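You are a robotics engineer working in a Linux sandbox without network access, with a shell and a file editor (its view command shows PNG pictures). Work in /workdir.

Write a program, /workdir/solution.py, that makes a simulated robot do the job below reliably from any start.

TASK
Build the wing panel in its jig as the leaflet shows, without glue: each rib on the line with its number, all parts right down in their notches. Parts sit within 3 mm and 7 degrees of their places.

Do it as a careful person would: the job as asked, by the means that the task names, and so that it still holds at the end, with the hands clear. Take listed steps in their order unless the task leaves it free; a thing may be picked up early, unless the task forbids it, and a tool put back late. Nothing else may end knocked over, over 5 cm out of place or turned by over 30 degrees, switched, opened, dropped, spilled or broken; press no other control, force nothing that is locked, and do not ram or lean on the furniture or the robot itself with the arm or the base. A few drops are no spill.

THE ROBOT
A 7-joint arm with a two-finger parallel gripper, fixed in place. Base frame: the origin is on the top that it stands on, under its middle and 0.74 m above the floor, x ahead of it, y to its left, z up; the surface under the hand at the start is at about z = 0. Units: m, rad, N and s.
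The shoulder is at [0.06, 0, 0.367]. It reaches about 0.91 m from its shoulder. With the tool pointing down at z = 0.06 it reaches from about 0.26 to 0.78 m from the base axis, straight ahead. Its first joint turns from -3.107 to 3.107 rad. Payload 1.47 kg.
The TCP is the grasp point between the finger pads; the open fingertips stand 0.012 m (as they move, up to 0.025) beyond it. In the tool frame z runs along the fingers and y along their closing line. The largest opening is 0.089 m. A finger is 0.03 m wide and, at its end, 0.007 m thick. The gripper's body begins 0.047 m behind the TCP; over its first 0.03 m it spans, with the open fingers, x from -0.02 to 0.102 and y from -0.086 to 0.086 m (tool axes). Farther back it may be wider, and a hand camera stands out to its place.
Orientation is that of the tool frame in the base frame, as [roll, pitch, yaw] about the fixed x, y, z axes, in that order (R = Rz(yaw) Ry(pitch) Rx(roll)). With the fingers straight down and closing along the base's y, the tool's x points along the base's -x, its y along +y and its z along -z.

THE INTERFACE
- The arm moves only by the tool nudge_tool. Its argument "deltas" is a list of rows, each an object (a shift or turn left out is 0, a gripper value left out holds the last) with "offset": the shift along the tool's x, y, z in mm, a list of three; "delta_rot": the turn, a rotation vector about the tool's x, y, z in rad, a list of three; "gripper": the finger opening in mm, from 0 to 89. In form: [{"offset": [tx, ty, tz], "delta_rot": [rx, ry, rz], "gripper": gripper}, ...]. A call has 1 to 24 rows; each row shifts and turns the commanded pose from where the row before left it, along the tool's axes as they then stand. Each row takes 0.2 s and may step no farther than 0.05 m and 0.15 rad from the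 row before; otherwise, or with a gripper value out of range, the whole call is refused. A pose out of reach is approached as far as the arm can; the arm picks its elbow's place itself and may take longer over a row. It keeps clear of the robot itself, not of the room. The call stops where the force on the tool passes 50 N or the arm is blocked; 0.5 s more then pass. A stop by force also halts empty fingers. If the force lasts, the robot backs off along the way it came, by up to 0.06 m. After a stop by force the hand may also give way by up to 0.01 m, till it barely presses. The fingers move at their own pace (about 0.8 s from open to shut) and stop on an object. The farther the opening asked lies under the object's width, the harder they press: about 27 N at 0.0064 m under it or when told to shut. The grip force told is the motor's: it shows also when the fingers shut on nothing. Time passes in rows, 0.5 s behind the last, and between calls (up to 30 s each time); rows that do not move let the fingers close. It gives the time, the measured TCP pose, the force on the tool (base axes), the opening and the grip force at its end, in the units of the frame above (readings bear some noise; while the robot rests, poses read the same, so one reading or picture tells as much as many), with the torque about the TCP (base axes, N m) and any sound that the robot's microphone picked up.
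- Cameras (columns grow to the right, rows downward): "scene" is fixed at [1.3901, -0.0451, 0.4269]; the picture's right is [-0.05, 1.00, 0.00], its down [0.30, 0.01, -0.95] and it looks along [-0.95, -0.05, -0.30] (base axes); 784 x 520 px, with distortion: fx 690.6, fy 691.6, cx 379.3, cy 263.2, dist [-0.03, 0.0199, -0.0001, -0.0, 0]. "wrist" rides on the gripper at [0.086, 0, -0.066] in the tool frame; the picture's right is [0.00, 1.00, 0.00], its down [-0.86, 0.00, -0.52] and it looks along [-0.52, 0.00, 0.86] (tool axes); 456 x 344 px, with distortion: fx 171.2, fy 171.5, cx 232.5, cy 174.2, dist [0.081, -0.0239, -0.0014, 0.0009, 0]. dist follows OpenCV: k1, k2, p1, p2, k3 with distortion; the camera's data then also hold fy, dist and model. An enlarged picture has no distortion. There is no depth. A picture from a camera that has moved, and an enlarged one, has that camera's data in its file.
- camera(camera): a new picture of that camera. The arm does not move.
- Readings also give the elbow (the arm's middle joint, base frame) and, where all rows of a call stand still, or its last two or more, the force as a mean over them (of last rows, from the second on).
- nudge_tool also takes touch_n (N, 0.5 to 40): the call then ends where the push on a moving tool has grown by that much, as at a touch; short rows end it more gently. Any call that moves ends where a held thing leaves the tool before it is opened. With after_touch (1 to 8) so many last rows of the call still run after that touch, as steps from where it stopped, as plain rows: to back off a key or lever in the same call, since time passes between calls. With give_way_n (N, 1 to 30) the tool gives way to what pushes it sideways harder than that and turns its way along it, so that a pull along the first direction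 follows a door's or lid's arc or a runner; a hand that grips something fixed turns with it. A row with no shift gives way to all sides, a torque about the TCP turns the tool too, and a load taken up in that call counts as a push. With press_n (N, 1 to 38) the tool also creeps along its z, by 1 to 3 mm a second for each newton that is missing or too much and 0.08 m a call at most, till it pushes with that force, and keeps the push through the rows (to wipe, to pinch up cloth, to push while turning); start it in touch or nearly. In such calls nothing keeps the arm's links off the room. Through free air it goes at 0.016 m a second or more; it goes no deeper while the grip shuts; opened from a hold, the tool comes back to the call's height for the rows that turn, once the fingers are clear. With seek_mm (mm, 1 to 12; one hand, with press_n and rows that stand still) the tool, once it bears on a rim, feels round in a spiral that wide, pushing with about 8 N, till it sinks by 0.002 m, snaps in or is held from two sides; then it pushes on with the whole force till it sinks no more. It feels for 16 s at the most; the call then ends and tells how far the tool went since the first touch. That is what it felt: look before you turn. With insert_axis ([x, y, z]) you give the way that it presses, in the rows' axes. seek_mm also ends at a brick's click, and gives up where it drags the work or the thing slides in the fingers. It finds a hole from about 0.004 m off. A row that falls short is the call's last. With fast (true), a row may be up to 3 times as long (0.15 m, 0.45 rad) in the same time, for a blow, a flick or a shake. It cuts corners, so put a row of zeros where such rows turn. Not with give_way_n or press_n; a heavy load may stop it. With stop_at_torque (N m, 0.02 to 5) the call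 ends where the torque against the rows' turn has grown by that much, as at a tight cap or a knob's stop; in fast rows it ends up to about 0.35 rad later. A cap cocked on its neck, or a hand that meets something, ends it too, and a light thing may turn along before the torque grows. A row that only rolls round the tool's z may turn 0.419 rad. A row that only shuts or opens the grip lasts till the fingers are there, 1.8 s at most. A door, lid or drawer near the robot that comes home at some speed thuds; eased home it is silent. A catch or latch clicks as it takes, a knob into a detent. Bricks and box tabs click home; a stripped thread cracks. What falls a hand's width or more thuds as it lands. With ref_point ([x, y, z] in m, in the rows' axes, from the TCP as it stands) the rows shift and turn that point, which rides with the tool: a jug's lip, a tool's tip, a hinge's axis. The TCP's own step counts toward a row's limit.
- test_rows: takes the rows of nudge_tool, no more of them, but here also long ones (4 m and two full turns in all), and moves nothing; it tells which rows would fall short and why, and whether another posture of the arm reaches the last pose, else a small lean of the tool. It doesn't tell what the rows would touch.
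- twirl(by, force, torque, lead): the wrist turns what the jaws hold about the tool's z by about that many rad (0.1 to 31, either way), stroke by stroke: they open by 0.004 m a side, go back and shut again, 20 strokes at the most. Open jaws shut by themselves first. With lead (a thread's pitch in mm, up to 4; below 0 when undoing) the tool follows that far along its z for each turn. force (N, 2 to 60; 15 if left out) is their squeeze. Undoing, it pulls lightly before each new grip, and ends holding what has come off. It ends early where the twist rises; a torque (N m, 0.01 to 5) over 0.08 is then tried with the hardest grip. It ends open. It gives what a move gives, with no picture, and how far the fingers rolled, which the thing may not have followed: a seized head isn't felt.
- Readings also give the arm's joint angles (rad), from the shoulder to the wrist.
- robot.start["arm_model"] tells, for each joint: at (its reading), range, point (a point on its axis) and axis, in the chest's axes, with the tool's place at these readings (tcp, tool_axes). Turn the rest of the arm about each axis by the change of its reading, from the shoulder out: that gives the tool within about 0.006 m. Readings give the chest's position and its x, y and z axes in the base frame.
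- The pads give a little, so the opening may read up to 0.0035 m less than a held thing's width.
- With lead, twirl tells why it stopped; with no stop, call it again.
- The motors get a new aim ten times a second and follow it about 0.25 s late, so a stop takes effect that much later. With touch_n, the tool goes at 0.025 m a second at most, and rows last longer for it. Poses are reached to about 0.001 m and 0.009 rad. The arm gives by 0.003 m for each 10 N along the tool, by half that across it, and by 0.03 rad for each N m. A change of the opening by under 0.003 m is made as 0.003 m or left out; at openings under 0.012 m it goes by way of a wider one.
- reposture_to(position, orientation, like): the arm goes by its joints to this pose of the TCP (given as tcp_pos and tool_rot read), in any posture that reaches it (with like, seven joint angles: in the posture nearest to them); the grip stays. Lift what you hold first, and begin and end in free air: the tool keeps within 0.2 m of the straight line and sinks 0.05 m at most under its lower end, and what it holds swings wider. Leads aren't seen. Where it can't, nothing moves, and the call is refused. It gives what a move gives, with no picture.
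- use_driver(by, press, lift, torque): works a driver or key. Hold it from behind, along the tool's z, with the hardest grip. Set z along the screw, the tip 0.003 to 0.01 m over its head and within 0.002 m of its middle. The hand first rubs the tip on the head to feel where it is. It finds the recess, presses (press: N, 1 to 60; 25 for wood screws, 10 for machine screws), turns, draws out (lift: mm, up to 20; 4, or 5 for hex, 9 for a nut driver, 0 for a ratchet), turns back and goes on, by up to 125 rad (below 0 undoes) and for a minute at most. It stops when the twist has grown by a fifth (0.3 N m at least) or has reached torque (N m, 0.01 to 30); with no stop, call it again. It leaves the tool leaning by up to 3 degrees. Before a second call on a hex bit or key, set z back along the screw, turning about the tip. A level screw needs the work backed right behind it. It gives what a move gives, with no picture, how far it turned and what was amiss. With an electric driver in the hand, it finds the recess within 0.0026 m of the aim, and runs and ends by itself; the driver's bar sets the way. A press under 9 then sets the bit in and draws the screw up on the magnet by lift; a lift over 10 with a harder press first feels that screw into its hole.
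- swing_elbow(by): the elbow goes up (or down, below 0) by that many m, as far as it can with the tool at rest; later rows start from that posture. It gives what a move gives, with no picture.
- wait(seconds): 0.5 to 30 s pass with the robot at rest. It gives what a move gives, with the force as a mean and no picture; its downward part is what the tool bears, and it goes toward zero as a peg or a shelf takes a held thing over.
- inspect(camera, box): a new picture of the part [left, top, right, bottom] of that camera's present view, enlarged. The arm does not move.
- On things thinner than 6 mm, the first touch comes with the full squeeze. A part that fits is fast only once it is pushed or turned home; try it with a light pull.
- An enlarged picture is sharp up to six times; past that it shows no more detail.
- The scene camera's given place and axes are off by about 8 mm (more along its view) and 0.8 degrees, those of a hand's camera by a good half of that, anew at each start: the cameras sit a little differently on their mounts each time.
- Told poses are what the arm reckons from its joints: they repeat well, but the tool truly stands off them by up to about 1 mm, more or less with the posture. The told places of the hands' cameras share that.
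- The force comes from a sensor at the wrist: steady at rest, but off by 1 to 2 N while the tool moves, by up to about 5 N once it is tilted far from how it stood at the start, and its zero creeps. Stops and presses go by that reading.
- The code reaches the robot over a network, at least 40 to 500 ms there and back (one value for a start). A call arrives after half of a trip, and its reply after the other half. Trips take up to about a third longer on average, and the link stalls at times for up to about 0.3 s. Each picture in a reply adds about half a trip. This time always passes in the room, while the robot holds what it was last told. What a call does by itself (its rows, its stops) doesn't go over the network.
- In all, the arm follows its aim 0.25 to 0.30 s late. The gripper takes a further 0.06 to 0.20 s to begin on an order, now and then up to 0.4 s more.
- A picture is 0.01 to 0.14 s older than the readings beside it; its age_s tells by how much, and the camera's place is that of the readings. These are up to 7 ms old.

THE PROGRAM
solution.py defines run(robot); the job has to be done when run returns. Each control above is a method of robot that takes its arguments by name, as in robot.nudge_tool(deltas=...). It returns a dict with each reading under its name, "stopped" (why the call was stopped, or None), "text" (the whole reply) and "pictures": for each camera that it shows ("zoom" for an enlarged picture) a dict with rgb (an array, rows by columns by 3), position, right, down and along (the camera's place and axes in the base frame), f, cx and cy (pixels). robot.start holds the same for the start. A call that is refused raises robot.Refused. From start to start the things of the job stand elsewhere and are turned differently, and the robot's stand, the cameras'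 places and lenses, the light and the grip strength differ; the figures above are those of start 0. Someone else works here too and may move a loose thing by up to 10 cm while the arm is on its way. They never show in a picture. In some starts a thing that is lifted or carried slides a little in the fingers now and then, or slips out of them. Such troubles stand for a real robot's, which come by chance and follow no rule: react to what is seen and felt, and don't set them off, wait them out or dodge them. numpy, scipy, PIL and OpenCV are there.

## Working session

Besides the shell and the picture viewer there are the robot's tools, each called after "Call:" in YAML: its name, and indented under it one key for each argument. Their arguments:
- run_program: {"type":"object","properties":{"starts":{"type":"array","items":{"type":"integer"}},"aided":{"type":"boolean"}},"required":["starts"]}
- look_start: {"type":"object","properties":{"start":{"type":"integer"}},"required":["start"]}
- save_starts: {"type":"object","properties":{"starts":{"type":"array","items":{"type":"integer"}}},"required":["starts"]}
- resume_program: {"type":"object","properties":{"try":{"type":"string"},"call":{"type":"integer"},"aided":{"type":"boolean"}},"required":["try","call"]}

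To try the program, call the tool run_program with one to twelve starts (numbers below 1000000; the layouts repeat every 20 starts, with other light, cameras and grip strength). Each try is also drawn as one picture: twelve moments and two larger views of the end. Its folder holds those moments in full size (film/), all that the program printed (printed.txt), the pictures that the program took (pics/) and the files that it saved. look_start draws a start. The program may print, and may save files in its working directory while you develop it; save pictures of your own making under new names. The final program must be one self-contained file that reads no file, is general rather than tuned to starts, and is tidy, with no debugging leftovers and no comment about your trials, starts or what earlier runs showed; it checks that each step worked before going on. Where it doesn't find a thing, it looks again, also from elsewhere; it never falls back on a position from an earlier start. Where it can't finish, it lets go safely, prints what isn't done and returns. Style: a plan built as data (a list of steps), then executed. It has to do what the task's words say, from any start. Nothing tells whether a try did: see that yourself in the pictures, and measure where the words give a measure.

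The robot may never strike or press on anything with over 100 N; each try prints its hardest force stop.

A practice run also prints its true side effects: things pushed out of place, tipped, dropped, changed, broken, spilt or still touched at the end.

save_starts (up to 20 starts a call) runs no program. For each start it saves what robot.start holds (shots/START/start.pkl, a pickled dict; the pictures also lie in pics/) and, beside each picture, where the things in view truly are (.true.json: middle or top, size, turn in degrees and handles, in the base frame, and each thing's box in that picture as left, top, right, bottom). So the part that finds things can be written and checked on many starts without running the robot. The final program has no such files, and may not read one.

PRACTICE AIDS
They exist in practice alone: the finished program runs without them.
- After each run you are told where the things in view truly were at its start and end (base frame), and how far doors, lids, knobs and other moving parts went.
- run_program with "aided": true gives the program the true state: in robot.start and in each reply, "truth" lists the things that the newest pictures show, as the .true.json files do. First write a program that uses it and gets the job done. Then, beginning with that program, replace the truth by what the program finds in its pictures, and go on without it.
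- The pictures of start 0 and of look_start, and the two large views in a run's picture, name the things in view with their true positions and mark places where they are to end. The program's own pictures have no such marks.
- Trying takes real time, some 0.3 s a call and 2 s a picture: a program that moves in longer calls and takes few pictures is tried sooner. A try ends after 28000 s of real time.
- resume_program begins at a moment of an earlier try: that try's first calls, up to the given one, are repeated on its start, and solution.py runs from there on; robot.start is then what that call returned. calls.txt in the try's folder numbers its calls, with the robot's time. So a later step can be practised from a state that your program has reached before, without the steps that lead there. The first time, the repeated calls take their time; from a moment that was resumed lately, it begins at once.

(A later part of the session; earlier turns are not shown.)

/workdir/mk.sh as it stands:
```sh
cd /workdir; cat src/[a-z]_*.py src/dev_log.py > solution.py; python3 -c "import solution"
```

```bash
cd /workdir && cat src/b_vision.py src/e_find.py
```

```text
# ---------------------------------------------------------------- pictures

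class Camera:
    """One of the robot's cameras, with what has been learnt about it."""

    def __init__(self, name, picture):
        self.name = name
        self.lens = picture
        self.mount = np.eye(4)      # from its told pose to its true one
        self.gains = np.ones(3)     # make the plan's paper grey

    def box_round(self, told, points):
        """The part of the view that holds these points, from that told pose."""
        local = carry(inverse(told @ self.mount), points)
        ahead = local[:, :2] / np.maximum(local[:, 2:], 0.01)
        square = np.minimum(np.sum(ahead ** 2, 1, keepdims=True), 3)
        k1, k2 = self.lens.get('dist', (0, 0))[:2]
        pixels = (ahead * (1 + k1 * square + k2 * square ** 2) * self.lens['f']
                  + (self.lens['cx'], self.lens['cy']))
        size = np.array(self.lens['rgb'].shape[1::-1])
        low, high = np.clip(pixels.min(0), 0, size), np.clip(pixels.max(0), 0, size)
        half = size * np.clip(np.max((high - low) / size), 1 / 6, 1) / 2
        middle = np.clip((low + high) / 2, half, size - half)
        return [int(round(value)) for value in (*(middle - half), *(middle + half))]


def told_pose(picture):
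    pose = frame(picture['position'])
    axes = np.column_stack([picture[name] for name in ('right', 'down', 'along')])
    pose[:3, :3] = Rotation.from_matrix(axes).as_matrix()
    return pose


def likeness(rgb, colour):
    """How much each white-balanced pixel looks like wood, red or blue, from 0 to 1."""
    red, green, blue = np.moveaxis(rgb / (rgb.sum(-1, keepdims=True) + 20), -1, 0)
    if colour == 'wood':
        value = (np.minimum(red - blue, 2.5 * (green - blue) - 0.3 * (red - green)) - 0.025) / 0.06
    elif colour == 'red':
        value = (red - green - np.abs(green - blue) * 1.5 - 0.05) / 0.1
    else:
        value = (blue - red - 0.012) / 0.05
    return np.clip(value, 0, 1)


class Shot:
    """An undistorted picture, with the gripper as it stood then."""

    def __init__(self, camera, picture, tool, opening):
        self.camera = camera
        self.told = told_pose(picture)
        self.f = picture['f']
        self.centre = np.array([picture['cx'], picture['cy']])
        self.raw = np.asarray(picture['rgb'], np.float32)
        self.size = np.array(self.raw.shape[1::-1])
        self.gripper = (hand(opening), tool)

    @property
    def pose(self):
        return self.told @ self.camera.mount

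    @property
    def rgb(self):
        return self.raw * self.camera.gains.astype(np.float32)

    def project(self, points):
        """Pixels of the points, and their depths."""
        local = carry(inverse(self.pose), points)
        depth = np.maximum(local[..., 2], 1e-3)
        return local[..., :2] / depth[..., None] * self.f + self.centre, depth

    def on_level(self, pixels, height):
        """Where the rays of these pixels meet the level at that height."""
        rays = np.c_[(pixels - self.centre) / self.f, np.ones(len(pixels))] @ self.pose[:3, :3].T
        return self.pose[:3, 3] + rays * ((height - self.pose[2, 3]) / rays[:, 2:])

    def grid(self, height, pitch):
        """Points on the level at that height, round the middle of the picture."""
        x, y = self.on_level(self.size[None] / 2, height)[0, :2]
        offsets = np.arange(-0.35, 0.35, pitch)
        return np.dstack(np.broadcast_arrays(x + offsets, y + offsets[:, None], height))

    def within(self, pixels, margin=0):
        return np.all((pixels >= margin) & (pixels <= self.size - 1 - margin), axis=-1)

    def mask(self, shape, pose):
        """The pixels that the shape covers."""
        mask = np.zeros(self.size[::-1], np.uint8)
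        for corners in shape.solids:
            pixels = np.clip(self.project(carry(pose, corners))[0], -20000, 20000)
            outline = cv2.convexHull((pixels * 16).round().astype(np.int32))
            cv2.fillConvexPoly(mask, outline, 1, shift=4)
        return mask > 0


def sample(image, pixels):
    return cv2.remap(image, pixels.astype(np.float32), None, cv2.INTER_LINEAR)


class Edges:
    """Where a shot shows the edges of a shape that is thought to be at a pose.

    Each edge point that is found gives a plane through the camera in which
    that point of the shape has to lie.
    """

    def __init__(self, shot, shape, pose, reach, others=()):
        self.shot = shot
        eye = carry(inverse(pose), shot.pose[:3, 3])
        sight = unit(eye - shape.points)
        facing = np.einsum('nfi,ni->nf', shape.normals, sight)
        outline = facing.prod(1) <= 0
        crease = (facing.min(1) > 0.15) & (np.prod(shape.normals, 1).sum(1) < 0.5)
        fine = reach <= 1.5 * MM and shape.colour == 'wood'
        pixels, depth = shot.project(carry(pose, shape.points))
        chosen = np.flatnonzero((outline | (crease & fine)) & shot.within(pixels, 4)
                                & (np.abs(np.sum(sight * shape.tangents, 1)) < 0.94))
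        outward = unit(shape.normals[chosen].sum(1))
        beside = carry(pose, shape.points[chosen] + 0.1 * MM * outward)
        ray = unit(beside - shot.pose[:3, 3])
        aside = beside + 2.5 * MM * unit(np.cross(ray, np.cross(outward @ pose[:3, :3].T, ray)))
        hidden, backed = np.zeros((2, len(chosen)), bool)
        for other, place in [(shape, pose), shot.gripper, *others]:
            hidden |= other.cuts(place, beside, shot.pose[None, :3, 3])
            if other.colour == shape.colour:
                backed |= other.cuts(place, beside, beside + 0.15 * ray)
                if place is not pose:       # a close neighbour shades the edge
                    backed |= other.cuts(place, aside - 0.05 * ray, aside + 0.05 * ray)
        clear = outline[chosen] & ~backed
        keep = ~hidden & (clear | fine)
        chosen, clear, outward = chosen[keep], clear[keep], outward[keep]

        points, pixels = shape.points[chosen], pixels[chosen]
        along = unit(shot.project(carry(pose, points + MM * shape.tangents[chosen]))[0] - pixels)
        across = along[:, ::-1] * (1, -1)
        out = shot.project(carry(pose, points + 0.1 * MM * outward))[0] - pixels
        across *= np.where(np.sum(out * across, 1) < 0, -1, 1)[:, None]
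        pixel_size = depth[chosen] / shot.f
        shift, found = self.trace(shape.colour, pixels, along, across, clear,
                                  reach / pixel_size + 1)

        met = found & (np.abs(shift) < 0.3 * MM / pixel_size + 0.8)
        self.expected = np.array([clear.sum(), (~clear).sum()])
        self.met = np.array([met[clear].sum(), met[~clear].sum()])
        seen = (pixels + shift[:, None] * across - shot.centre) / shot.f
        self.planes = unit(np.c_[across, -np.sum(across * seen, 1)])[found]
        self.points = points[found]
        self.noise = 0.15 * MM + 0.4 * pixel_size[found] + 0.2 * reach
        self.worth = min(1, 12 / max(found.sum(), 1))      # neighbouring points err alike

    def trace(self, colour, pixels, along, across, clear, reach):
        """Searches across each edge; gives the shift in pixels and whether it was found."""
        if not len(pixels):
            return np.zeros(0), np.zeros(0, bool)
        span = int(min(reach.max(), 60)) + 4
        shifts = np.arange(-span, span + 1)
        tracks = pixels[:, None] + shifts[:, None] * across[:, None]
        rgb = self.shot.rgb
        colours = np.mean([sample(rgb, tracks + side * along[:, None]) for side in (-1, 0, 1)], 0)
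        slope = np.linalg.norm(ndimage.gaussian_filter1d(colours, 0.7, axis=1, order=1), axis=2)
        contrast = slope / (np.linalg.norm(colours, axis=2) + 40)
        like = likeness(colours, colour)
        inside = np.maximum(np.roll(like, 1, 1), np.roll(like, 2, 1))
        outside = np.minimum(np.roll(like, -2, 1), np.roll(like, -3, 1))
        peak = (slope >= np.roll(slope, 1, 1)) & (slope > np.roll(slope, -1, 1))
        merit = np.where(clear[:, None], (inside - outside > 0.4) * np.sqrt(contrast),
                         (inside > 0.5) * (contrast > 0.03) * contrast)
        merit *= peak * (np.abs(shifts) <= np.minimum(reach, span - 4)[:, None])
        merit *= self.shot.within(tracks, 3) * np.exp(-(shifts / reach[:, None]) ** 2)
        rows, best = np.arange(len(pixels)), merit.argmax(1)
        before, top, after = (slope[rows, (best + i) % len(shifts)] for i in (-1, 0, 1))
        fraction = (after - before) / np.maximum(2 * (2 * top - before - after), 1e-6)
        return shifts[best] + np.clip(fraction, -0.5, 0.5), merit[rows, best] > 0


def adjust(pose, prior, spread, edges, camera=None, rounds=4):
    """The pose that best explains the edges, given a prior pose and its spread.

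    With a camera, its mount is improved as well. Every shot may be off by a
    little on its own, as the arm's told pose is.
    """
    shots = list(dict.fromkeys(found.shot for found in edges))
    slack = np.zeros((len(shots), 6))
    mount_spread = np.array([0.015] * 6 if camera else [1e-7] * 6)
    stiffness = np.r_[spread, mount_spread, ([0.3 * MM] * 3 + [0.001] * 3) * len(shots)] ** -2.0
    for remaining in range(rounds, 0, -1):
        mount = step_between(np.eye(4), camera.mount) if camera else np.zeros(6)
        matrix = np.diag(stiffness)
        pull = -stiffness * np.r_[-step_between(pose, prior), mount, slack.ravel()]
        for found in edges:
            index = shots.index(found.shot)
            to_camera = inverse(stepped(found.shot.pose, slack[index])) @ pose
            seen = carry(to_camera, found.points)
            misses = np.sum(seen * found.planes, 1)
            normals = found.planes @ to_camera[:3, :3]
            by_camera = -np.c_[found.planes, np.cross(seen, found.planes)]
            slopes = np.c_[normals, np.cross(found.points, normals),
                           by_camera * (found.shot.camera is camera), by_camera]
            weights = found.worth / (found.noise ** 2 + (misses / max(remaining - 3, 1) ** 2) ** 2)
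            columns = np.r_[:12, 12 + 6 * index:18 + 6 * index]
            matrix[np.ix_(columns, columns)] += slopes.T @ (slopes * weights[:, None])
            pull[columns] -= slopes.T @ (misses * weights)
        change = np.linalg.solve(matrix, pull)
        pose = stepped(pose, change[:6])
        slack += change[12:].reshape(-1, 6)
        if camera:
            camera.mount = stepped(camera.mount, change[6:12])
    return pose


def fit(shots, shapes, pose, spread, reaches, others=()):
    """Moves shapes that share a pose onto their edges in the shots, from coarse to fine."""
    prior = pose
    for reach in reaches:
        edges = [Edges(shot, shape, pose, reach * MM, others) for shot in shots for shape in shapes]
        pose = adjust(pose, prior, spread, edges)
    return pose, [Edges(shot, shape, pose, MM, others) for shot in shots for shape in shapes]


def agreement(edges, inner=0.0):
    """The share of the outline that was seen where it should be; edges against the shape's
    own colour count by the given weight."""
    met, expected = (sum(getattr(found, name) @ (1, inner) for found in edges)
                     for name in ('met', 'expected'))
    return met / max(expected, 20)


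def best_shift(shot, shape, pose, reach):
    """The pose shifted across the view to where the shape's colour matches best."""
    depth = shot.project(pose[:3, 3])[1]
    span = int(reach * shot.f / depth)
    drawn = cv2.GaussianBlur(shot.mask(shape, pose).astype(np.float32), (0, 0), span / 15)
    like = np.pad(likeness(shot.rgb, shape.colour), span)
    shift = np.array(cv2.minMaxLoc(cv2.matchTemplate(like, drawn, cv2.TM_CCORR))[3]) - span
    return frame(shot.pose[:3, :2] @ shift * depth / shot.f) @ pose


def spot_jig(shot):
    """The jig's rough pose from the pattern of its red blocks, or None."""
    red = (likeness(shot.rgb, 'red') > 0.5).astype(np.uint8)
    _, _, stats, middles = cv2.connectedComponentsWithStats(red)
    area = stats[1:, cv2.CC_STAT_AREA] * (shot.pose[2, 3] / shot.f / MM) ** 2
    spots = shot.on_level(middles[1:][(area > 12) & (area < 400)][:80], PLAN_HEIGHT + 4 * MM)
    spots = spots[:, 0] + 1j * spots[:, 1]
    blocks = np.array([complex(*corners.mean(0)[:2]) for corners in BLOCKS.solids])
    most, pose = 10, None
    for a, b in itertools.combinations(blocks, 2):
        if abs(b - a) < 0.24:
            continue
        turns = (spots[None] - spots[:, None]) / (b - a)
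        for i, j in np.argwhere(np.abs(np.abs(turns) - 1) < 0.07):
            places = spots[i] + (blocks - a) * turns[i, j]
            misses = np.abs(places[:, None] - spots).min(1)
            votes = np.sum(np.clip(1.5 - misses / (5 * MM), 0, 1))
            if votes > most:
                origin = spots[i] - a * turns[i, j]
                most = votes
                pose = frame((origin.real, origin.imag, PLAN_HEIGHT), (0, 0, np.angle(turns[i, j])))
    return pose


# ---------------------------------------------------------------- finding parts

LOOSE = np.array([0.01, 0.01, 0.01, 0.05, 0.05, 0.1])     # spread of a pose that is barely known
SHOVED = np.array([0.01, 0.01, 0.0003, 0.02, 0.002, 0.1])  # and of a part that has been knocked
STRIP_LEVEL = 0.018


def unexplained(shot, known):
    """The shot's likeness to wood, less a half; zero where known things are in the picture."""
    covered = np.any([shot.mask(*thing) for thing in (shot.gripper, *known)], axis=0)
    return np.where(covered, 0, likeness(shot.rgb, 'wood') - 0.5)


def strips(shot, known):
    """The two ends of each straight strip of wood that the known things do not explain."""
    wood = ndimage.binary_opening(unexplained(shot, known) > 0, np.ones((2, 2)))
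    level = shot.grid(STRIP_LEVEL, MM)
    wood = sample(wood.astype(np.float32), shot.project(level)[0]) > 0.5
    patches, count = ndimage.label(cv2.dilate(wood.astype(np.uint8), np.ones((11, 11))))
    headings = np.radians(np.arange(0, 180, 0.5))
    sideways = np.array([-np.sin(headings), np.cos(headings), 0 * headings])
    found = []
    for patch in range(1, count + 1):
        points = level[wood & (patches == patch)]
        for _ in range(12):
            if not 200 < len(points) < 40000:
                break
            points_mean = points.mean(0)
            bins = ((points[::3] - points_mean) @ sideways / MM + 1000).astype(int)
            votes = ndimage.gaussian_filter1d(
                np.array([np.bincount(column, minlength=2000) for column in bins.T], float), 4)
            turn, offset = np.unravel_index(votes.argmax(), votes.shape)
            aside = np.abs((points - points_mean) @ sideways[:, turn] - (offset - 999.5) * MM)
            band, points = points[aside < 13 * MM], points[aside > 15 * MM]
            axis = np.cross(sideways[:, turn], (0, 0, 1))
            band = band[np.argsort(band @ axis)]
            run = max(np.split(band, np.flatnonzero(np.diff(band @ axis) > 22 * MM) + 1), key=len)
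            ends = run.mean(0) + np.outer((run[[0, -1]] - run.mean(0)) @ axis, axis)
            if np.linalg.norm(ends[1] - ends[0]) > 0.07:
                found.append(ends)
    whole = [traced_on(shot, ends) for ends in found]
    return found + [ends for ends, piece in zip(whole, found) if np.abs(ends - piece).max() > 0.02]


def traced_on(shot, ends):
    """The strip drawn out at both ends as far as the shot shows wood, known or not."""
    wood = likeness(shot.rgb, 'wood')
    steps = np.arange(0, 0.26, MM)[:, None]
    farthest = []
    for end, outward in zip(ends, unit(ends - ends[::-1])):
        line = end + steps * outward
        bare = sample(wood, shot.project(line)[0][None])[0] < 0.5
        farthest.append(line[ndimage.binary_opening(bare, np.ones(8)).argmax()])
    return np.array(farthest)


def wholly_seen(shot, ends):
    """Whether the shot shows a little more than the strip at both of its ends."""
    beyond = ends + 6 * MM * unit(ends - ends[::-1])
    pixels = shot.project(beyond)[0]
    return (shot.within(pixels).all()
            and not sample(shot.mask(*shot.gripper).astype(np.float32), pixels[None]).any())


def still_there(shot, part):
    """Whether the shot shows wood where the part was last seen."""
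    mask = shot.mask(part.shape, part.pose) & ~shot.mask(*shot.gripper)
    return likeness(shot.rgb, 'wood')[mask].sum() > 0.5 * max(mask.sum(), 100)


def guesses(shot, ends, parts):
    """For each way in which one of the parts could lie along the strip: the part, and poses
    at several heights that all look like the strip in the shot."""
    span = ends[1] - ends[0]
    pixel = shot.project(ends.mean(0)[None])[0]
    for part in parts:
        if abs(part.length - np.linalg.norm(span)) > 0.12 * part.length:
            continue
        rolls = np.radians([0, 90, 180, 270] + [115, 140, 165, 195] * (not part.is_rib))
        for turn, roll in [(0, 0)] if part.is_spar else itertools.product((0, np.pi), rolls):
            turned = (frame(turn=(0, 0, np.arctan2(span[1], span[0]) + turn))
                      @ frame(turn=(roll, 0, 0)) @ frame(-part.middle))
            half_height = carry(turned, part.shape.corners)[:, 2].max()
            yield part, [frame(shot.on_level(pixel, floor + half_height)[0]) @ turned
                         for floor in np.arange(0, 0.043, 0.006)]


class Evidence:
    """The wood in some shots that the known things do not explain."""

    def __init__(self, shots, known):
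        self.wood = [(shot, unexplained(shot, known)) for shot in shots]

    def covered(self, part, pose):
        return sum(wood[shot.mask(part.shape, pose)].sum() for shot, wood in self.wood)

    def likeliest(self, part, poses):
        return max(poses, key=functools.partial(self.covered, part))

    def slid(self, part, pose):
        """The pose, shifted along the part to where it covers the most."""
        return self.likeliest(part, [pose @ frame((shift * MM, 0, 0)) for shift in range(-18, 19, 3)])


def best_match(shots, options, known):
    """Fits the options (part, poses) to the shots; gives the best part, its pose and how well
    it agrees."""
    evidence, fitted = Evidence(shots, known), []
    for part, poses in options:
        pose = evidence.slid(part, evidence.likeliest(part, poses))
        pose, edges = fit(shots, [part.shape], pose, LOOSE, (6, 4, 2.5, 1.5, 1), known)
        fitted.append((part, pose, edges, evidence.covered(part, pose)))
    most = max(1, *(covered for *_, covered in fitted))

    def merit(option):
        _, pose, edges, covered = option
        return covered / most + agreement(edges, inner=1) + 0.02 * pose[2, 2]

    log('      ', *(f'| {o[0].name} {o[3]:.0f} {agreement(o[2]):.2f} {agreement(o[2], 1):.2f} {np.round(o[1][2, :3], 2)} {np.degrees(heading_of(o[1])):.0f}' for o in sorted(fitted, key=merit)[::-1][:3]))
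    part, pose, edges, _ = max(fitted, key=merit)
    return part, pose, min(agreement(edges), agreement(edges, inner=1))


def one_of_each(parts):
    return list({id(part.shape): part for part in reversed(parts)}.values())


def upright_if_square(part, pose):
    """A spar is the same on each of its four sides: takes the lowest as its underside."""
    if not part.is_spar:
        return pose
    rolls = (pose @ frame(part.middle, (roll, 0, 0)) @ frame(-part.middle)
             for roll in np.arange(4) * np.pi / 2)
    return max(rolls, key=lambda rolled: rolled[2, 2])
```

```bash
cd /workdir && cat src/f_bench.py; cat mkdrop.sh mkstrips.sh src/dev_drop.py; cat t24.py; cat sm.py
```

```text
# ---------------------------------------------------------------- keeping track of things

LOOKING_HEIGHT = 0.16       # of the TCP
TIPPING_PLACE = np.array([0.45, 0.10, 0.28])    # where the hand has room to turn past level
LEAFLET_LINE = 0.14         # beyond this y of the jig's frame the hand keeps high


def ends_of(part, pose):
    return carry(pose, [(x, *part.middle[1:]) for x in (part.low[0], part.high[0])])


def room_round(part, pose, margin=0.015):
    return carry(pose, box(*zip(part.low - margin, part.high + margin)))


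def apart(part, pose, other):
    """How far the part's corners are, at the most, from where they are in another pose."""
    corners = part.shape.corners
    return np.linalg.norm(carry(pose, corners) - carry(other, corners), axis=1).max()


def bare_bench(shot, jig, part):
    """A grid of points on the bench's level, and how far the bare bench reaches round each.

    Bare bench has the colour that surrounds the jig, and is all of a piece with it.
    """
    level = shot.grid(0, 2 * MM)
    pixels = shot.project(level)[0]
    seen = shot.within(pixels, 2)
    rgb = cv2.GaussianBlur(shot.rgb, (0, 0), 1.2)
    hue = sample(rgb / (rgb.sum(-1, keepdims=True) + 1), pixels)
    x, y = np.moveaxis(carry(inverse(jig), level)[..., :2], -1, 0)
    outside = np.maximum(np.abs(x) - RIM.corners[:, 0].max(), RIM.corners[:, 1].min() - y)
    surround = seen & (outside > 4 * MM) & (outside < 24 * MM) & (y < 0.1)
    if surround.sum() < 200:
        return level, np.zeros(seen.shape)
    bare = np.linalg.norm(hue - np.median(hue[surround], axis=0), axis=2) < 0.02
    itself = ndimage.binary_dilation(shot.mask(part.shape, part.pose), iterations=4)
    bare |= sample(itself.astype(np.float32), pixels) > 0.5
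    pieces = ndimage.label(ndimage.median_filter(bare, 3) & seen)[0]
    bare = (pieces > 0) & np.isin(pieces, pieces[surround])
    return level, ndimage.distance_transform_edt(np.pad(bare, 1))[1:-1, 1:-1] * 2 * MM


def bare_spots(shot, jig, part):
    """Poses in easy reach where the bench has room for the part and for the fingers."""
    level, room = bare_bench(shot, jig, part)
    line = np.outer(np.linspace(-0.5, 0.5, 15) * part.length, (1, 0, 0))
    distance = np.linalg.norm((level - SHOULDER)[..., :2], axis=2)
    usable = (room > 0.04) & (distance > 0.27) & (distance < 0.68) & (level[..., 0] > 0.24)
    spots = []
    for middle in level[::5, ::5][usable[::5, ::5]]:
        for turn in (0.5, 0.35, 0.65, 0.2, 0.8):
            spot = frame(middle, (0, 0, bearing_of(middle) + turn * np.pi))
            cells = (carry(spot, line) - level[0, 0])[:, 1::-1].T / (2 * MM)
            if ndimage.map_coordinates(room, cells, order=0).min() > 0.03:
                spots.append(spot)
    return spots


class Bench:
    """Finds the jig and the parts, and remembers where they are."""

    def __init__(self, arm, parts):
        self.arm, self.parts = arm, parts
        self.jig = None
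        self.scene_usable = False

    def known(self, but=None):
        """The shapes and poses of the wooden things whose places are known."""
        return [(RIM, self.jig)] + [(part.shape, part.pose) for part in self.parts
                                    if part.pose is not None and part is not but]

    def seat_of(self, part):
        return self.jig @ part.seat

    def find_jig(self):
        arm = self.arm
        arm.go(arm.lifted_to(0.40))
        arm.raise_elbow((0.45, -0.08, 0.40), 0)
        for x, y in ((0.45, -0.15), (0.45, 0.15), (0.35, -0.35), (0.55, -0.3), (0.35, 0.35)):
            arm.go(drawn_into_reach(pointing_down((x, y, 0.38), 0)), opening=0)
            shot = arm.shoot(arm.wrist, box((x - 0.3, x + 0.23), (y - 0.3, y + 0.3), (0,)))
            self.jig = spot_jig(shot)
            if self.jig is not None:
                balance_white(shot, self.jig)
                return
        raise Trouble('the jig is nowhere to be seen')

    def measure_jig(self):
        """Views the jig from several sides, for its pose and for the cameras' mounts."""
        arm, shots = self.arm, []
        board = carry(self.jig, np.array(box((-210, 210), (-85, 155), (0,))) * MM)
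        for turn, distance, lean in ((0, 0.32, 0), (-1, 0.32, 0), (-1, 0.13, 0), (-0.5, 0.13, 0),
                                     (-0.5, 0.22, 0.4), (-0.5, 0.22, -0.4), (-0.5, 0.30, 0)):
            toward = pointing_down(carry(self.jig, (0, 0.02, 0)), heading_of(self.jig) + turn * np.pi)
            arm.go(drawn_into_reach(toward @ frame(turn=(lean, 0, 0)) @ frame((0, 0, -distance))))
            shots.append(arm.shoot(arm.wrist, board))
        jig, agreed = calibrate(shots, self.jig, [0.03, 0.03, MM, 0.001, 0.001, 0.05])
        if agreed < 0.6:
            raise Trouble('the views of the jig do not agree')
        self.jig = jig
        shot = arm.shoot(arm.scene, board)
        balance_white(shot, jig)
        self.scene_usable = calibrate([shot], jig, [1e-6] * 6)[1] > 0.6
        log('jig', np.round(step_between(np.eye(4), self.jig), 4), round(agreed, 2), self.scene_usable)

    def from_afar(self, points):
        """The scene camera's picture of the points, if it can be relied on."""
        return [self.arm.shoot(self.arm.scene, points)] if self.scene_usable else []

    def straighten_arm(self):
        """Goes back to the plain posture if the elbow has wandered or the wrist has flipped."""
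        arm = self.arm
        if abs(arm.joints[2]) > 0.45 or abs(arm.joints[4]) > 1.3:
            place = (*carry(self.jig, (0, -0.2, 0))[:2], 0.2)
            with contextlib.suppress(Trouble):
                arm.travel(frame(place - arm.aim[:3, 3]) @ arm.aim, 0.2)
            arm.raise_elbow(place, heading_of(self.jig) - np.pi / 2)

    def look_down(self, points, height=LOOKING_HEIGHT, aside=(0, 0, 0)):
        """Brings the hand camera over the points, with the hand turned away from the leaflet."""
        self.straighten_arm()
        arm, forward = self.arm, -self.jig[:3, 1]
        depth = np.ptp(points @ forward)
        height = max(height, depth / 0.95 - 0.04)
        eye = (points.min(0) + points.max(0)) / 2 + aside
        eye = eye + forward * max(depth / 2 - 0.2 * (height + 0.04), 0)
        tcp = eye - forward * arm.wrist_on_tool[0, 3]
        pose = pointing_down((*tcp[:2], height), np.arctan2(forward[1], forward[0]))
        arm.travel(drawn_into_reach(pose), LOOKING_HEIGHT)

    def close_ups(self, ends, half_width=0.03):
        """Pictures of a strip from one side and from straight above; a long one in two halves."""
        along = unit((ends[1] - ends[0]) * (1, 1, 0))
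        across = np.cross(along, (0, 0, 1))
        if abs(across @ self.jig[:3, 1]) > 0.7:
            across *= -np.sign(across @ self.jig[:3, 1])
        else:
            across *= np.sign(across @ (self.jig[:3, 3] - ends[0]))
        pieces = np.linspace(*ends, 3 if np.linalg.norm(ends[1] - ends[0]) > 0.2 else 2)
        around = [np.array([end + 0.018 * a * along + half_width * b * across
                            for end in piece for a in (-1, 1) for b in (-1, 1)])
                  for piece in zip(pieces, pieces[1:])]
        shots = []
        for aside in (0.1, 0):
            self.look_down(np.vstack(around), aside=aside * across)
            shots += [self.arm.shoot(self.arm.wrist, points) for points in around]
        return shots

    def is_vacant(self, part, pose):
        """Whether no other part is known to lie there."""
        points = np.linspace(*ends_of(part, pose), 9)
        return all(shape.holds(carry(inverse(place), points), MM).mean() < 0.5
                   for shape, place in self.known(but=part))

    def follow_neighbours(self, ends, shots):
        """Corrects the poses of loose parts beside a strip, which may have knocked them."""
        line = np.linspace(*ends, 9)
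        for part in self.parts:
            if part.done or part.pose is None:
                continue
            if part.shape.holds(carry(inverse(part.pose), line), 0.02).any():
                (_, before), (pose, after) = (
                    fit(shots, [part.shape], part.pose, SHOVED, reaches, self.known(but=part))
                    for reaches in ((), (8, 5, 3, 1.5, 1)))
                log('  neighbour', part.name, round(agreement(before, inner=1), 2), round(agreement(after, inner=1), 2), np.round(step_between(part.pose, pose) / MM, 1))
                if agreement(after, inner=1) > agreement(before, inner=1) + 0.1:
                    part.pose = pose

    def search_round(self, x, y, height):
        """Finds the parts that lie near a place in the jig's frame and are not known there."""
        area = carry(self.jig, box((x - 0.24, x + 0.24), (y - 0.17, y + 0.17), (0,)))
        self.look_down(area, height)
        overview, shots = self.arm.shoot(self.arm.wrist, area), []
        for ends in strips(overview, self.known()):
            middle = carry(inverse(self.jig), ends.mean(0))
            loose = [part for part in self.parts if part.pose is None
                     or not (part.done or part.is_spar or still_there(overview, part))]
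            options = list(guesses(overview, ends, one_of_each(loose)))
            if (options and abs(middle[0] - x) < 0.18 and middle[1] < LEAFLET_LINE
                    and wholly_seen(overview, ends)):
                if not shots or not all(wholly_seen(shot, ends) for shot in shots):
                    shots = self.close_ups(ends)
                self.follow_neighbours(ends, shots)
                part, pose, agreed = best_match(shots, options, self.known())
                log('  identify', np.round(ends.mean(0), 3), part.name, round(agreed, 2))
                if agreed > 0.65 and self.is_vacant(part, pose):
                    part.pose = upright_if_square(part, pose)

    def search(self, part):
        """Looks over the bench until the part is found, and notes the others on the way."""
        if part.left_at is not None:
            self.search_round(*carry(inverse(self.jig), part.left_at)[:2], 0.26)
        for shift, height in ((0, 0.30), (-0.12, 0.28), (0.1, 0.24)):
            if part.pose is not None:
                return
            for x, y in ((0, -0.09), (-0.28, -0.01), (0.28, -0.03)):
                if any(other.pose is None for other in self.parts):
                    self.search_round(x, y + shift, height)
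        if part.pose is None:
            for other in self.parts:        # one of them may have been mistaken for it
                other.pose = other.pose if other.done else None
            raise Trouble(f'the {part.name} is nowhere to be seen')

    def clear_spot(self, part):
        """A pose on the bare bench, in easy reach, with room for the part and the fingers."""
        spots = []
        for x, y in ((0.28, -0.14), (0, -0.2), (-0.25, -0.15)):
            area = carry(self.jig, box((x - 0.24, x + 0.24), (y - 0.17, y + 0.17), (0,)))
            self.look_down(area, 0.30)
            spots += bare_spots(self.arm.shoot(self.arm.wrist, area), self.jig, part)
            if spots:
                return min(spots, key=lambda spot: np.linalg.norm(spot[:2, 3] - TIPPING_PLACE[:2]))
        raise Trouble('there is no bare spot on the bench')

    def refit(self, part, shots):
        """Refines the part's pose in new shots; forgets the pose if they do not show the part."""
        others = self.known(but=part)
        pose = part.pose if part.is_rib else Evidence(shots, others).slid(part, part.pose)
        pose, edges = fit(shots, [part.shape], pose, LOOSE, (5, 3, 1.5, 1, 1), others)
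        agreed = agreement([found for found in edges if found.shot.camera is self.arm.wrist])
        log('  refit', part.name, np.round([agreement([e]) for e in edges], 2), np.round(step_between(part.pose, pose) / MM, 1))
        part.pose = pose if agreed > 0.7 else None

    def locate(self, part):
        """Takes a fresh look at the part, wherever it has got to."""
        if part.pose is not None:
            shots = self.close_ups(ends_of(part, part.pose))
            if apart(part, part.pose, self.seat_of(part)) < 0.02:
                shots += self.from_afar(room_round(part, part.pose))
            self.refit(part, shots)
        if part.pose is None:
            self.search(part)
cd /workdir; sh mk.sh; echo "WHICH=lambda p: $1; SHARE=$2" >> solution.py; cat src/dev_drop.py >> solution.py; python3 -c "import solution"
cd /workdir; sh mkdrop.sh "not p.is_rib" 1.0; cat >> solution.py <<'EOT'
def _run(robot): b=Builder(robot);plan=make_plan(b);execute(b,plan[:6])
EOT


# ---- development only: drops parts on purpose
_DROP=dict(left=None,done=set(),rng=None)
_follow=Arm.follow
def follow(self,poses,opening=None,stride=0.045,**o):
    if _DROP['left'] is None or not _B[0].holds(): return _follow(self,poses,opening,stride,**o)
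    at=self.aim
    for i,p in enumerate(poses):
        d=np.linalg.norm((p-at)[:3,3])
        if d>_DROP['left']:
            mid=stepped(at,step_between(at,p)*_DROP['left']/d);_DROP['left']=None
            _follow(self,list(poses[:i])+[mid],opening,stride,**o)
            _follow(self,[p],self.opening+.009,stride);self.grip(0)
            log('DROPPED at',np.round(mid[:3,3],3));self.stopped='dropped on purpose';return False
        _DROP['left']-=d;at=p
    return _follow(self,poses,opening,stride,**o)
Arm.follow=follow
_seat=Builder.seat
def seat(self,part,grasp):
    if _DROP['rng'] is None: _DROP['rng']=np.random.default_rng(int(abs(self.bench.jig[0,3])*1e7))
    if part.name not in _DROP['done'] and WHICH(part) and _DROP['rng'].random()<SHARE:
        far=np.linalg.norm((self.bench.seat_of(part)-part.pose)[:3,3])
        _DROP['left']=_DROP['rng'].uniform(0.015,far+0.05) if _DROP['rng'].random()<.6 else _DROP['rng'].uniform(.015,.12)
    _DROP['done'].add(part.name)
    try: _seat(self,part,grasp)
    finally: _DROP['left']=None
Builder.seat=seat
from off import *
np.set_printoptions(suppress=True,linewidth=200,precision=3)
import sol_dev; sol_dev.log=lambda *a:None
a=pointing_down((.5,0,.1),2.4)@frame(turn=(.2,.45,0));b=pointing_down((.4,.1,.16),.8)
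for p in [a]+way_between(a,b): print(p[:3,3],p[:3,2],round(heading_of(p),2))
seen=set()
for d in sorted(glob.glob('runs/0*_start*'))[::-1]:
    n=int(d.split('start')[1])%20
    try: L=pickle.load(open(d+'/log.pkl','rb'))
    except Exception: continue
    if n in seen or 'first' not in L or any(v is None for k,v in L['first'].items() if 'rib' in k): continue
    seen.add(n)
    B=Builder.__new__(Builder);B.parts=kit();B.bench=Bench(None,B.parts);B.bench.jig=L['jig'];B.bad_grasps=[]
    for p in B.parts: p.pose=L['first'][p.name]
    B.parts[0].pose=B.bench.seat_of(B.parts[0]);s=B.parts[1];out=[]
    for v in (-64,-70,-76,-82):
        s.pose=L['jig']@frame((0,v*MM,-12*MM));o=[]
        for t in (0,np.pi):
            ax=levelled(s)@frame(turn=(0,0,t));far=B.way_out(s,ax)
            o.append('--' if far is None else '%d%s'%(far/MM,'' if B.pushing_stroke(s,ax,far) else 'x'))
        out.append('/'.join(o))
    print(n,out)
"""sm.py RUNPREFIX: short story of each try"""
import glob,sys,re
for d in sorted(glob.glob(f'runs/{sys.argv[1]}_start*'),key=lambda d:int(d.split('start')[1])):
    out=[]
    for l in open(d+'/log.txt'):
        n,_,t=l.strip().partition(' ');t=t.strip()
        if t.startswith('DROPPED'): out.append('\n   '+n+' '+cur+' DROP z'+t.split()[-1].strip(']'));show=1
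        elif t in ('leading edge','lower spar','trailing edge','top spar') or re.fullmatch(r'rib \d',t): cur=t;show=globals().get('show',0)
        elif t.startswith('TROUBLE') and 'purpose' not in t: out.append(('' if show else '\n   '+cur+' ')+n+'!'+t[8:68]);show=1
        elif t.startswith('misfit') and float(t.split()[1])<3 and show: out.append('OK');show=0
        elif t.startswith('roll') and show: out.append('r'+re.sub(r'\s+',' ',t[5:]).replace('.',''))
        elif t.startswith(('push','any grasp','JAM','tipped')): out.append(t.split()[0])
        elif t.startswith('over') and (float(t.split()[-1])>2.5 or float(t.split()[-3])<.6): out.append('\n   '+n+t)
    print(d,' '.join(out),'\n   =>',open(d+'/printed.txt').read().strip().split('\n')[-1][:90])
```

```bash
cd /workdir && sh mk.sh && cp solution.py sol_dev.py
```

```text
(no output)
```

Call:
run_program:
  starts: [28,29,30,31,32,33,34,35]

```text
start 28: the program ran to its end; ended at 595 s after 413 calls; force stops 0; side effects: none; picture: runs/032_start28/film.png
truly, at the start (base frame, m): leading edge middle [0.631, -0.041, 0.019], turned 135.0 degrees; trailing edge middle [0.555, -0.117, 0.018], turned 135.0 degrees; spruce spar middle [0.606, -0.067, 0.016], turned 135.0 degrees; spruce spar middle [0.58, -0.092, 0.016], turned 135.0 degrees; wing rib middle [0.678, -0.388, 0.019], turned 136.0 degrees; wing rib middle [0.244, -0.025, 0.019], turned 131.0 degrees; wing rib middle [0.706, -0.408, 0.019], turned 136.0 degrees; wing rib middle [0.635, -0.335, 0.019], turned 136.0 degrees; wing rib middle [0.206, 0.032, 0.019], turned 131.0 degrees; wing rib middle [0.664, -0.354, 0.019], turned 136.0 degrees; wing rib middle [0.277, -0.042, 0.019], turned 131.0 degrees; wing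 rib middle [0.235, 0.012, 0.019], turned 131.0 degrees; rib holder middle [0.244, -0.003, 0.007], turned 131.0 degrees; stick rest middle [0.593, -0.079, 0.006], turned 135.0 degrees
truly, at the end (base frame, m): leading edge middle [0.511, -0.146, 0.019], turned 135.0 degrees; trailing edge middle [0.414, -0.243, 0.018], turned 127.0 degrees; spruce spar middle [0.482, -0.176, 0.033], turned 135.0 degrees; spruce spar middle [0.481, -0.177, 0.016], turned 135.0 degrees; wing rib middle [0.559, -0.305, 0.025], turned 135.0 degrees; wing rib middle [0.531, -0.274, 0.025], turned 135.0 degrees; wing rib middle [0.504, -0.242, 0.025], turned 135.0 degrees; wing rib middle [0.476, -0.21, 0.025], turned 135.0 degrees; wing rib middle [0.449, -0.178, 0.025], turned 135.0 degrees; wing rib middle [0.421, -0.147, 0.025], turned 135.0 degrees; wing rib middle [0.394, -0.115, 0.025], turned 135.0 degrees; wing rib middle [0.366, -0.083, 0.025], turned 135.0 degrees; leaflet middle [0.302, -0.36, 0.133], turned 134.0 degrees; stick rest middle [0.593, -0.079, 0.006], turned 135.0 degrees; rib holder middle [0.675, -0.36, 0.007], turned 136.0 degrees; rib holder middle [0.243, -0.001, 0.007], turned 131.0 degrees
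The wing panel is built.

start 29: the program ran to its end; ended at 640 s after 410 calls; force stops 0; side effects: none; picture: runs/032_start29/film.png
truly, at the start (base frame, m): leading edge middle [0.587, -0.045, 0.007], turned 133.0 degrees; trailing edge middle [0.454, -0.091, 0.018], turned 132.0 degrees; spruce spar middle [0.508, -0.043, 0.016], turned 132.0 degrees; spruce spar middle [0.481, -0.067, 0.016], turned 132.0 degrees; wing rib middle [0.541, -0.379, 0.019], turned 134.0 degrees; wing rib middle [0.27, 0.099, 0.019], turned 113.0 degrees; wing rib middle [0.569, -0.399, 0.019], turned 134.0 degrees; wing rib middle [0.5, -0.324, 0.019], turned 134.0 degrees; wing rib middle [0.251, 0.165, 0.019], turned 113.0 degrees; wing rib middle [0.528, -0.344, 0.019], turned 134.0 degrees; wing rib middle [0.296, 0.073, 0.019], turned 113.0 degrees; wing rib middle [0.273, 0.137, 0.019], turned 113.0 degrees; stick rest middle [0.494, -0.055, 0.006], turned 132.0 degrees; rib holder middle [0.542, -0.354, 0.007], turned 134.0 degrees; rib holder middle [0.277, 0.12, 0.007], turned 113.0 degrees; leaflet middle [0.202, -0.353, 0.133], turned 136.0 degrees
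truly, at the end (base frame, m): leading edge middle [0.405, -0.111, 0.019], turned 135.0 degrees; trailing edge middle [0.308, -0.208, 0.018], turned 127.0 degrees; spruce spar middle [0.374, -0.142, 0.033], turned 135.0 degrees; spruce spar middle [0.375, -0.142, 0.016], turned 135.0 degrees; wing rib middle [0.453, -0.272, 0.025], turned 135.0 degrees; wing rib middle [0.425, -0.24, 0.025], turned 135.0 degrees; wing rib middle [0.398, -0.208, 0.025], turned 135.0 degrees; wing rib middle [0.37, -0.176, 0.025], turned 135.0 degrees; wing rib middle [0.342, -0.145, 0.025], turned 135.0 degrees; wing rib middle [0.315, -0.113, 0.025], turned 135.0 degrees; wing rib middle [0.287, -0.081, 0.025], turned 135.0 degrees; wing rib middle [0.259, -0.049, 0.025], turned 135.0 degrees; leaflet middle [0.202, -0.353, 0.133], turned 136.0 degrees; stick rest middle [0.492, -0.055, 0.006], turned 133.0 degrees; rib holder middle [0.543, -0.354, 0.007], turned 134.0 degrees; rib holder middle [0.279, 0.115, 0.007], turned 113.0 degrees
The wing panel is built.

start 30: the program ran to its end; ended at 490 s after 407 calls; force stops 0; side effects: none; picture: runs/032_start30/film.png
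truly, at the start (base frame, m): leading edge middle [0.625, -0.037, 0.019], turned 137.0 degrees; trailing edge middle [0.55, -0.116, 0.018], turned 137.0 degrees; spruce spar middle [0.6, -0.063, 0.016], turned 137.0 degrees; spruce spar middle [0.575, -0.09, 0.016], turned 137.0 degrees; wing rib middle [0.682, -0.389, 0.019], turned 135.0 degrees; wing rib middle [0.28, 0.042, 0.019], turned 132.0 degrees; wing rib middle [0.71, -0.409, 0.019], turned 135.0 degrees; wing rib middle [0.64, -0.334, 0.019], turned 135.0 degrees; wing rib middle [0.241, 0.099, 0.019], turned 132.0 degrees; wing rib middle [0.668, -0.354, 0.019], turned 135.0 degrees; wing rib middle [0.313, 0.027, 0.019], turned 132.0 degrees; wing rib middle [0.27, 0.079, 0.019], turned 132.0 degrees; leaflet middle [0.285, -0.38, 0.133], turned 128.0 degrees
truly, at the end (base frame, m): leading edge middle [0.511, -0.147, 0.019], turned 135.0 degrees; trailing edge middle [0.414, -0.244, 0.018], turned 127.0 degrees; spruce spar middle [0.481, -0.177, 0.033], turned 135.0 degrees; spruce spar middle [0.481, -0.177, 0.016], turned 135.0 degrees; wing rib middle [0.559, -0.306, 0.025], turned 135.0 degrees; wing rib middle [0.532, -0.275, 0.025], turned 135.0 degrees; wing rib middle [0.505, -0.243, 0.025], turned 135.0 degrees; wing rib middle [0.477, -0.211, 0.025], turned 135.0 degrees; wing rib middle [0.449, -0.18, 0.025], turned 135.0 degrees; wing rib middle [0.421, -0.147, 0.025], turned 135.0 degrees; wing rib middle [0.394, -0.116, 0.025], turned 135.0 degrees; wing rib middle [0.366, -0.084, 0.025], turned 135.0 degrees; leaflet middle [0.285, -0.38, 0.133], turned 128.0 degrees; stick rest middle [0.588, -0.077, 0.006], turned 137.0 degrees; rib holder middle [0.682, -0.365, 0.007],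 turned 135.0 degrees; rib holder middle [0.28, 0.065, 0.007], turned 132.0 degrees
The wing panel is built.

start 31: the program ran to its end; ended at 574 s after 419 calls; force stops 0; side effects: none; picture: runs/032_start31/film.png
truly, at the start (base frame, m): leading edge middle [0.636, -0.032, 0.019], turned 132.0 degrees; trailing edge middle [0.556, -0.104, 0.018], turned 132.0 degrees; spruce spar middle [0.609, -0.056, 0.016], turned 132.0 degrees; spruce spar middle [0.583, -0.08, 0.016], turned 132.0 degrees; wing rib middle [0.682, -0.389, 0.019], turned 135.0 degrees; wing rib middle [0.28, 0.004, 0.019], turned 127.0 degrees; wing rib middle [0.71, -0.409, 0.019], turned 135.0 degrees; wing rib middle [0.64, -0.334, 0.019], turned 135.0 degrees; wing rib middle [0.246, 0.064, 0.019], turned 127.0 degrees; wing rib middle [0.668, -0.354, 0.019], turned 135.0 degrees; wing rib middle [0.312, -0.014, 0.019], turned 127.0 degrees; wing rib middle [0.273, 0.042, 0.019], turned 127.0 degrees; leaflet middle [0.249, -0.394, 0.133], turned 131.0 degrees; stick rest middle [0.596, -0.068, 0.006], turned 132.0 degrees; rib holder middle [0.683, -0.364, 0.007], turned 135.0 degrees; rib holder middle [0.282, 0.027, 0.007], turned 127.0 degrees
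truly, at the end (base frame, m): leading edge middle [0.511, -0.146, 0.019], turned 135.0 degrees; trailing edge middle [0.414, -0.244, 0.018], turned 127.0 degrees; spruce spar middle [0.481, -0.177, 0.033], turned 135.0 degrees; spruce spar middle [0.481, -0.177, 0.016], turned 135.0 degrees; wing rib middle [0.56, -0.306, 0.025], turned 135.0 degrees; wing rib middle [0.532, -0.274, 0.025], turned 135.0 degrees; wing rib middle [0.504, -0.242, 0.025], turned 135.0 degrees; wing rib middle [0.477, -0.211, 0.025], turned 135.0 degrees; wing rib middle [0.449, -0.179, 0.025], turned 135.0 degrees; wing rib middle [0.421, -0.147, 0.025], turned 135.0 degrees; wing rib middle [0.393, -0.116, 0.025], turned 135.0 degrees; wing rib middle [0.365, -0.084, 0.025], turned 135.0 degrees; leaflet middle [0.249, -0.394, 0.133], turned 131.0 degrees; stick rest middle [0.596, -0.068, 0.006], turned 132.0 degrees; rib holder middle [0.28, 0.028, 0.007], turned 128.0 degrees; rib holder middle [0.683, -0.364, 0.007], turned 135.0 degrees
The wing panel is built.

start 32: the program ran to its end; ended at 704 s after 440 calls; force stops 0; side effects: none; picture: runs/032_start32/film.png
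truly, at the start (base frame, m): leading edge middle [0.511, 0.021, 0.019], turned 139.0 degrees; trailing edge middle [0.44, -0.06, 0.018], turned 139.0 degrees; spruce spar middle [0.487, -0.006, 0.016], turned 139.0 degrees; spruce spar middle [0.464, -0.033, 0.016], turned 139.0 degrees; wing rib middle [0.569, -0.359, 0.019], turned 133.0 degrees; wing rib middle [0.227, 0.08, 0.019], turned 110.0 degrees; wing rib middle [0.596, -0.38, 0.019], turned 133.0 degrees; wing rib middle [0.529, -0.304, 0.019], turned 133.0 degrees; wing rib middle [0.212, 0.147, 0.019], turned 110.0 degrees; wing rib middle [0.556, -0.324, 0.019], turned 133.0 degrees; wing rib middle [0.253, 0.054, 0.019], turned 110.0 degrees; wing rib middle [0.232, 0.118, 0.019], turned 110.0 degrees; leaflet middle [0.184, -0.354, 0.133], turned 149.0 degrees; glue bottle middle [0.333, -0.615, 0.088], turned 155.0 degrees; rib holder middle [0.57, -0.334, 0.007], turned 133.0 degrees
truly, at the end (base frame, m): leading edge middle [0.405, -0.111, 0.019], turned 135.0 degrees; trailing edge middle [0.308, -0.208, 0.018], turned 127.0 degrees; spruce spar middle [0.376, -0.141, 0.033], turned 135.0 degrees; spruce spar middle [0.375, -0.141, 0.016], turned 135.0 degrees; wing rib middle [0.453, -0.27, 0.025], turned 135.0 degrees; wing rib middle [0.426, -0.238, 0.025], turned 135.0 degrees; wing rib middle [0.398, -0.206, 0.025], turned 135.0 degrees; wing rib middle [0.371, -0.175, 0.025], turned 135.0 degrees; wing rib middle [0.343, -0.143, 0.025], turned 135.0 degrees; wing rib middle [0.315, -0.111, 0.025], turned 135.0 degrees; wing rib middle [0.288, -0.079, 0.025], turned 135.0 degrees; wing rib middle [0.26, -0.048, 0.025], turned 135.0 degrees; leaflet middle [0.184, -0.354, 0.133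], turned 149.0 degrees; stick rest middle [0.475, -0.019, 0.006], turned 139.0 degrees; rib holder middle [0.568, -0.331, 0.007], turned 132.0 degrees; rib holder middle [0.233, 0.11, 0.007], turned 112.0 degrees
Trying to seat the rib 7: stopped in row 5: the held thing left the tool; the commanded pose is now the measured one.
The wing panel is built.

start 33: the program ran to its end; ended at 584 s after 416 calls; force stops 0; side effects: none; picture: runs/032_start33/film.png
truly, at the start (base frame, m): leading edge middle [0.498, -0.226, 0.019], turned 120.0 degrees; trailing edge middle [0.476, -0.024, 0.018], turned 134.0 degrees; spruce spar middle [0.527, 0.026, 0.016], turned 134.0 degrees; spruce spar middle [0.502, 0.001, 0.016], turned 134.0 degrees; wing rib middle [0.682, -0.389, 0.019], turned 135.0 degrees; wing rib middle [0.264, 0.004, 0.019], turned 109.0 degrees; wing rib middle [0.71, -0.409, 0.019], turned 135.0 degrees; wing rib middle [0.64, -0.334, 0.019], turned 135.0 degrees; wing rib middle [0.25, 0.071, 0.019], turned 109.0 degrees; wing rib middle [0.668, -0.354, 0.019], turned 135.0 degrees; wing rib middle [0.289, -0.023, 0.019], turned 109.0 degrees; wing rib middle [0.269, 0.042, 0.019], turned 109.0 degrees; leaflet middle [0.318, -0.371, 0.133], turned 136.0 degrees; glue bottle middle [0.439, -0.65, 0.088], turned 155.0 degrees
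truly, at the end (base frame, m): leading edge middle [0.512, -0.147, 0.019], turned 135.0 degrees; trailing edge middle [0.414, -0.244, 0.018], turned 127.0 degrees; spruce spar middle [0.481, -0.177, 0.033], turned 135.0 degrees; spruce spar middle [0.481, -0.177, 0.016], turned 135.0 degrees; wing rib middle [0.56, -0.306, 0.025], turned 135.0 degrees; wing rib middle [0.532, -0.275, 0.025], turned 135.0 degrees; wing rib middle [0.505, -0.243, 0.025], turned 135.0 degrees; wing rib middle [0.477, -0.211, 0.025], turned 135.0 degrees; wing rib middle [0.449, -0.18, 0.025], turned 135.0 degrees; wing rib middle [0.421, -0.148, 0.025], turned 135.0 degrees; wing rib middle [0.394, -0.117, 0.025], turned 135.0 degrees; wing rib middle [0.366, -0.085, 0.025], turned 135.0 degrees; leaflet middle [0.318, -0.371, 0.133], turned 136.0 degrees; rib holder middle [0.685, -0.366, 0.007], turned 136.0 degrees; rib holder middle [0.273, 0.024, 0.007], turned 109.0 degrees; stick rest middle [0.515, 0.013, 0.006], turned 134.0 degrees
The wing panel is built.

start 34: the program ran to its end; ended at 1096 s after 849 calls; force stops 0; side effects: none; picture: runs/032_start34/film.png
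truly, at the start (base frame, m): leading edge middle [0.492, -0.024, 0.019], turned 135.0 degrees; trailing edge middle [0.415, -0.1, 0.018], turned 135.0 degrees; spruce spar middle [0.466, -0.049, 0.016], turned 135.0 degrees; spruce spar middle [0.44, -0.074, 0.016], turned 135.0 degrees; wing rib middle [0.547, -0.373, 0.019], turned 137.0 degrees; wing rib middle [0.243, 0.1, 0.019], turned 141.0 degrees; wing rib middle [0.576, -0.392, 0.019], turned 137.0 degrees; wing rib middle [0.504, -0.319, 0.019], turned 137.0 degrees; wing rib middle [0.196, 0.15, 0.019], turned 141.0 degrees; wing rib middle [0.532, -0.339, 0.019], turned 137.0 degrees; wing rib middle [0.279, 0.09, 0.019], turned 141.0 degrees; wing rib middle [0.228, 0.135, 0.019], turned 141.0 degrees; leaflet middle [0.136, -0.392, 0.133], turned 121.0 degrees; glue bottle middle [0.297, -0.65, 0.088], turned 155.0 degrees; rib holder middle [0.547, -0.348, 0.007], turned 137.0 degrees; black banana plug middle [0.561, -0.553, 0.006], turned 135.0 degrees
truly, at the end (base frame, m): leading edge middle [0.37, -0.147, 0.019], turned 135.0 degrees; trailing edge middle [0.273, -0.244, 0.018], turned 127.0 degrees; spruce spar middle [0.339, -0.178, 0.037], turned 135.0 degrees; spruce spar middle [0.339, -0.176, 0.016], turned 135.0 degrees; wing rib middle [0.419, -0.306, 0.025], turned 135.0 degrees; wing rib middle [0.39, -0.274, 0.025], turned 135.0 degrees; wing rib middle [0.363, -0.243, 0.025], turned 135.0 degrees; wing rib middle [0.335, -0.211, 0.025], turned 135.0 degrees; wing rib middle [0.307, -0.179, 0.025], turned 135.0 degrees; wing rib middle [0.28, -0.148, 0.025], turned 135.0 degrees; wing rib middle [0.252, -0.116, 0.025], turned 135.0 degrees; wing rib middle [0.224, -0.084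, 0.025], turned 135.0 degrees; stick rest middle [0.453, -0.062, 0.006], turned 135.0 degrees; rib holder middle [0.238, 0.123, 0.007], turned 141.0 degrees; leaflet middle [0.136, -0.392, 0.133], turned 121.0 degrees
Trying to seat the lower spar: the lower spar met something on its way down.
Trying to seat the top spar: the fingers did not close on the top spar.
Trying to seat the top spar: the fingers did not close on the top spar.
Trying to seat the top spar: the top spar does not come to sit right.
Trying to seat the top spar: the top spar is nowhere to be seen.
Trying to seat the top spar: the top spar is nowhere to be seen.
Not done: seat the top spar; look the panel over.

start 35: the program ran to its end; ended at 571 s after 458 calls; force stops 0; side effects: none; picture: runs/032_start35/film.png
truly, at the start (base frame, m): leading edge middle [0.667, -0.06, 0.019], turned 136.0 degrees; trailing edge middle [0.592, -0.138, 0.018], turned 136.0 degrees; spruce spar middle [0.642, -0.086, 0.016], turned 136.0 degrees; spruce spar middle [0.617, -0.112, 0.016], turned 136.0 degrees; wing rib middle [0.628, -0.438, 0.019], turned 141.0 degrees; wing rib middle [0.244, -0.005, 0.019], turned 102.0 degrees; wing rib middle [0.658, -0.455, 0.019], turned 141.0 degrees; wing rib middle [0.581, -0.388, 0.019], turned 141.0 degrees; wing rib middle [0.239, 0.064, 0.019], turned 102.0 degrees; wing rib middle [0.611, -0.405, 0.019], turned 141.0 degrees; wing rib middle [0.266, -0.035, 0.019], turned 102.0 degrees; wing rib middle [0.255, 0.032, 0.019], turned 102.0 degrees; leaflet middle [0.29, -0.376, 0.133], turned 131.0 degrees; masking tape middle [-0.007, -0.233, 0.013], turned -45.0 degrees
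truly, at the end (base frame, m): leading edge middle [0.511, -0.147, 0.019], turned 135.0 degrees; trailing edge middle [0.414, -0.244, 0.018], turned 127.0 degrees; spruce spar middle [0.482, -0.178, 0.033], turned 135.0 degrees; spruce spar middle [0.481, -0.177, 0.016], turned 135.0 degrees; wing rib middle [0.56, -0.307, 0.025], turned 135.0 degrees; wing rib middle [0.532, -0.275, 0.025], turned 135.0 degrees; wing rib middle [0.505, -0.243, 0.025], turned 135.0 degrees; wing rib middle [0.477, -0.211, 0.025], turned 135.0 degrees; wing rib middle [0.449, -0.18, 0.025], turned 135.0 degrees; wing rib middle [0.422, -0.148, 0.025], turned 135.0 degrees; wing rib middle [0.394, -0.116, 0.025], turned 135.0 degrees; wing rib middle [0.367, -0.084, 0.025], turned 135.0 degrees; leaflet middle [0.29, -0.376, 0.133], turned 131.0 degrees; rib holder middle [0.631, -0.416, 0.007], turned 140.0 degrees; stick rest middle [0.63, -0.099, 0.006], turned 136.0 degrees; rib holder middle [0.257, 0.012, 0.007], turned 101.0 degrees
Trying to seat the top spar: stopped in row 4: the held thing left the tool; the commanded pose is now the measured one.
The wing panel is built.
```

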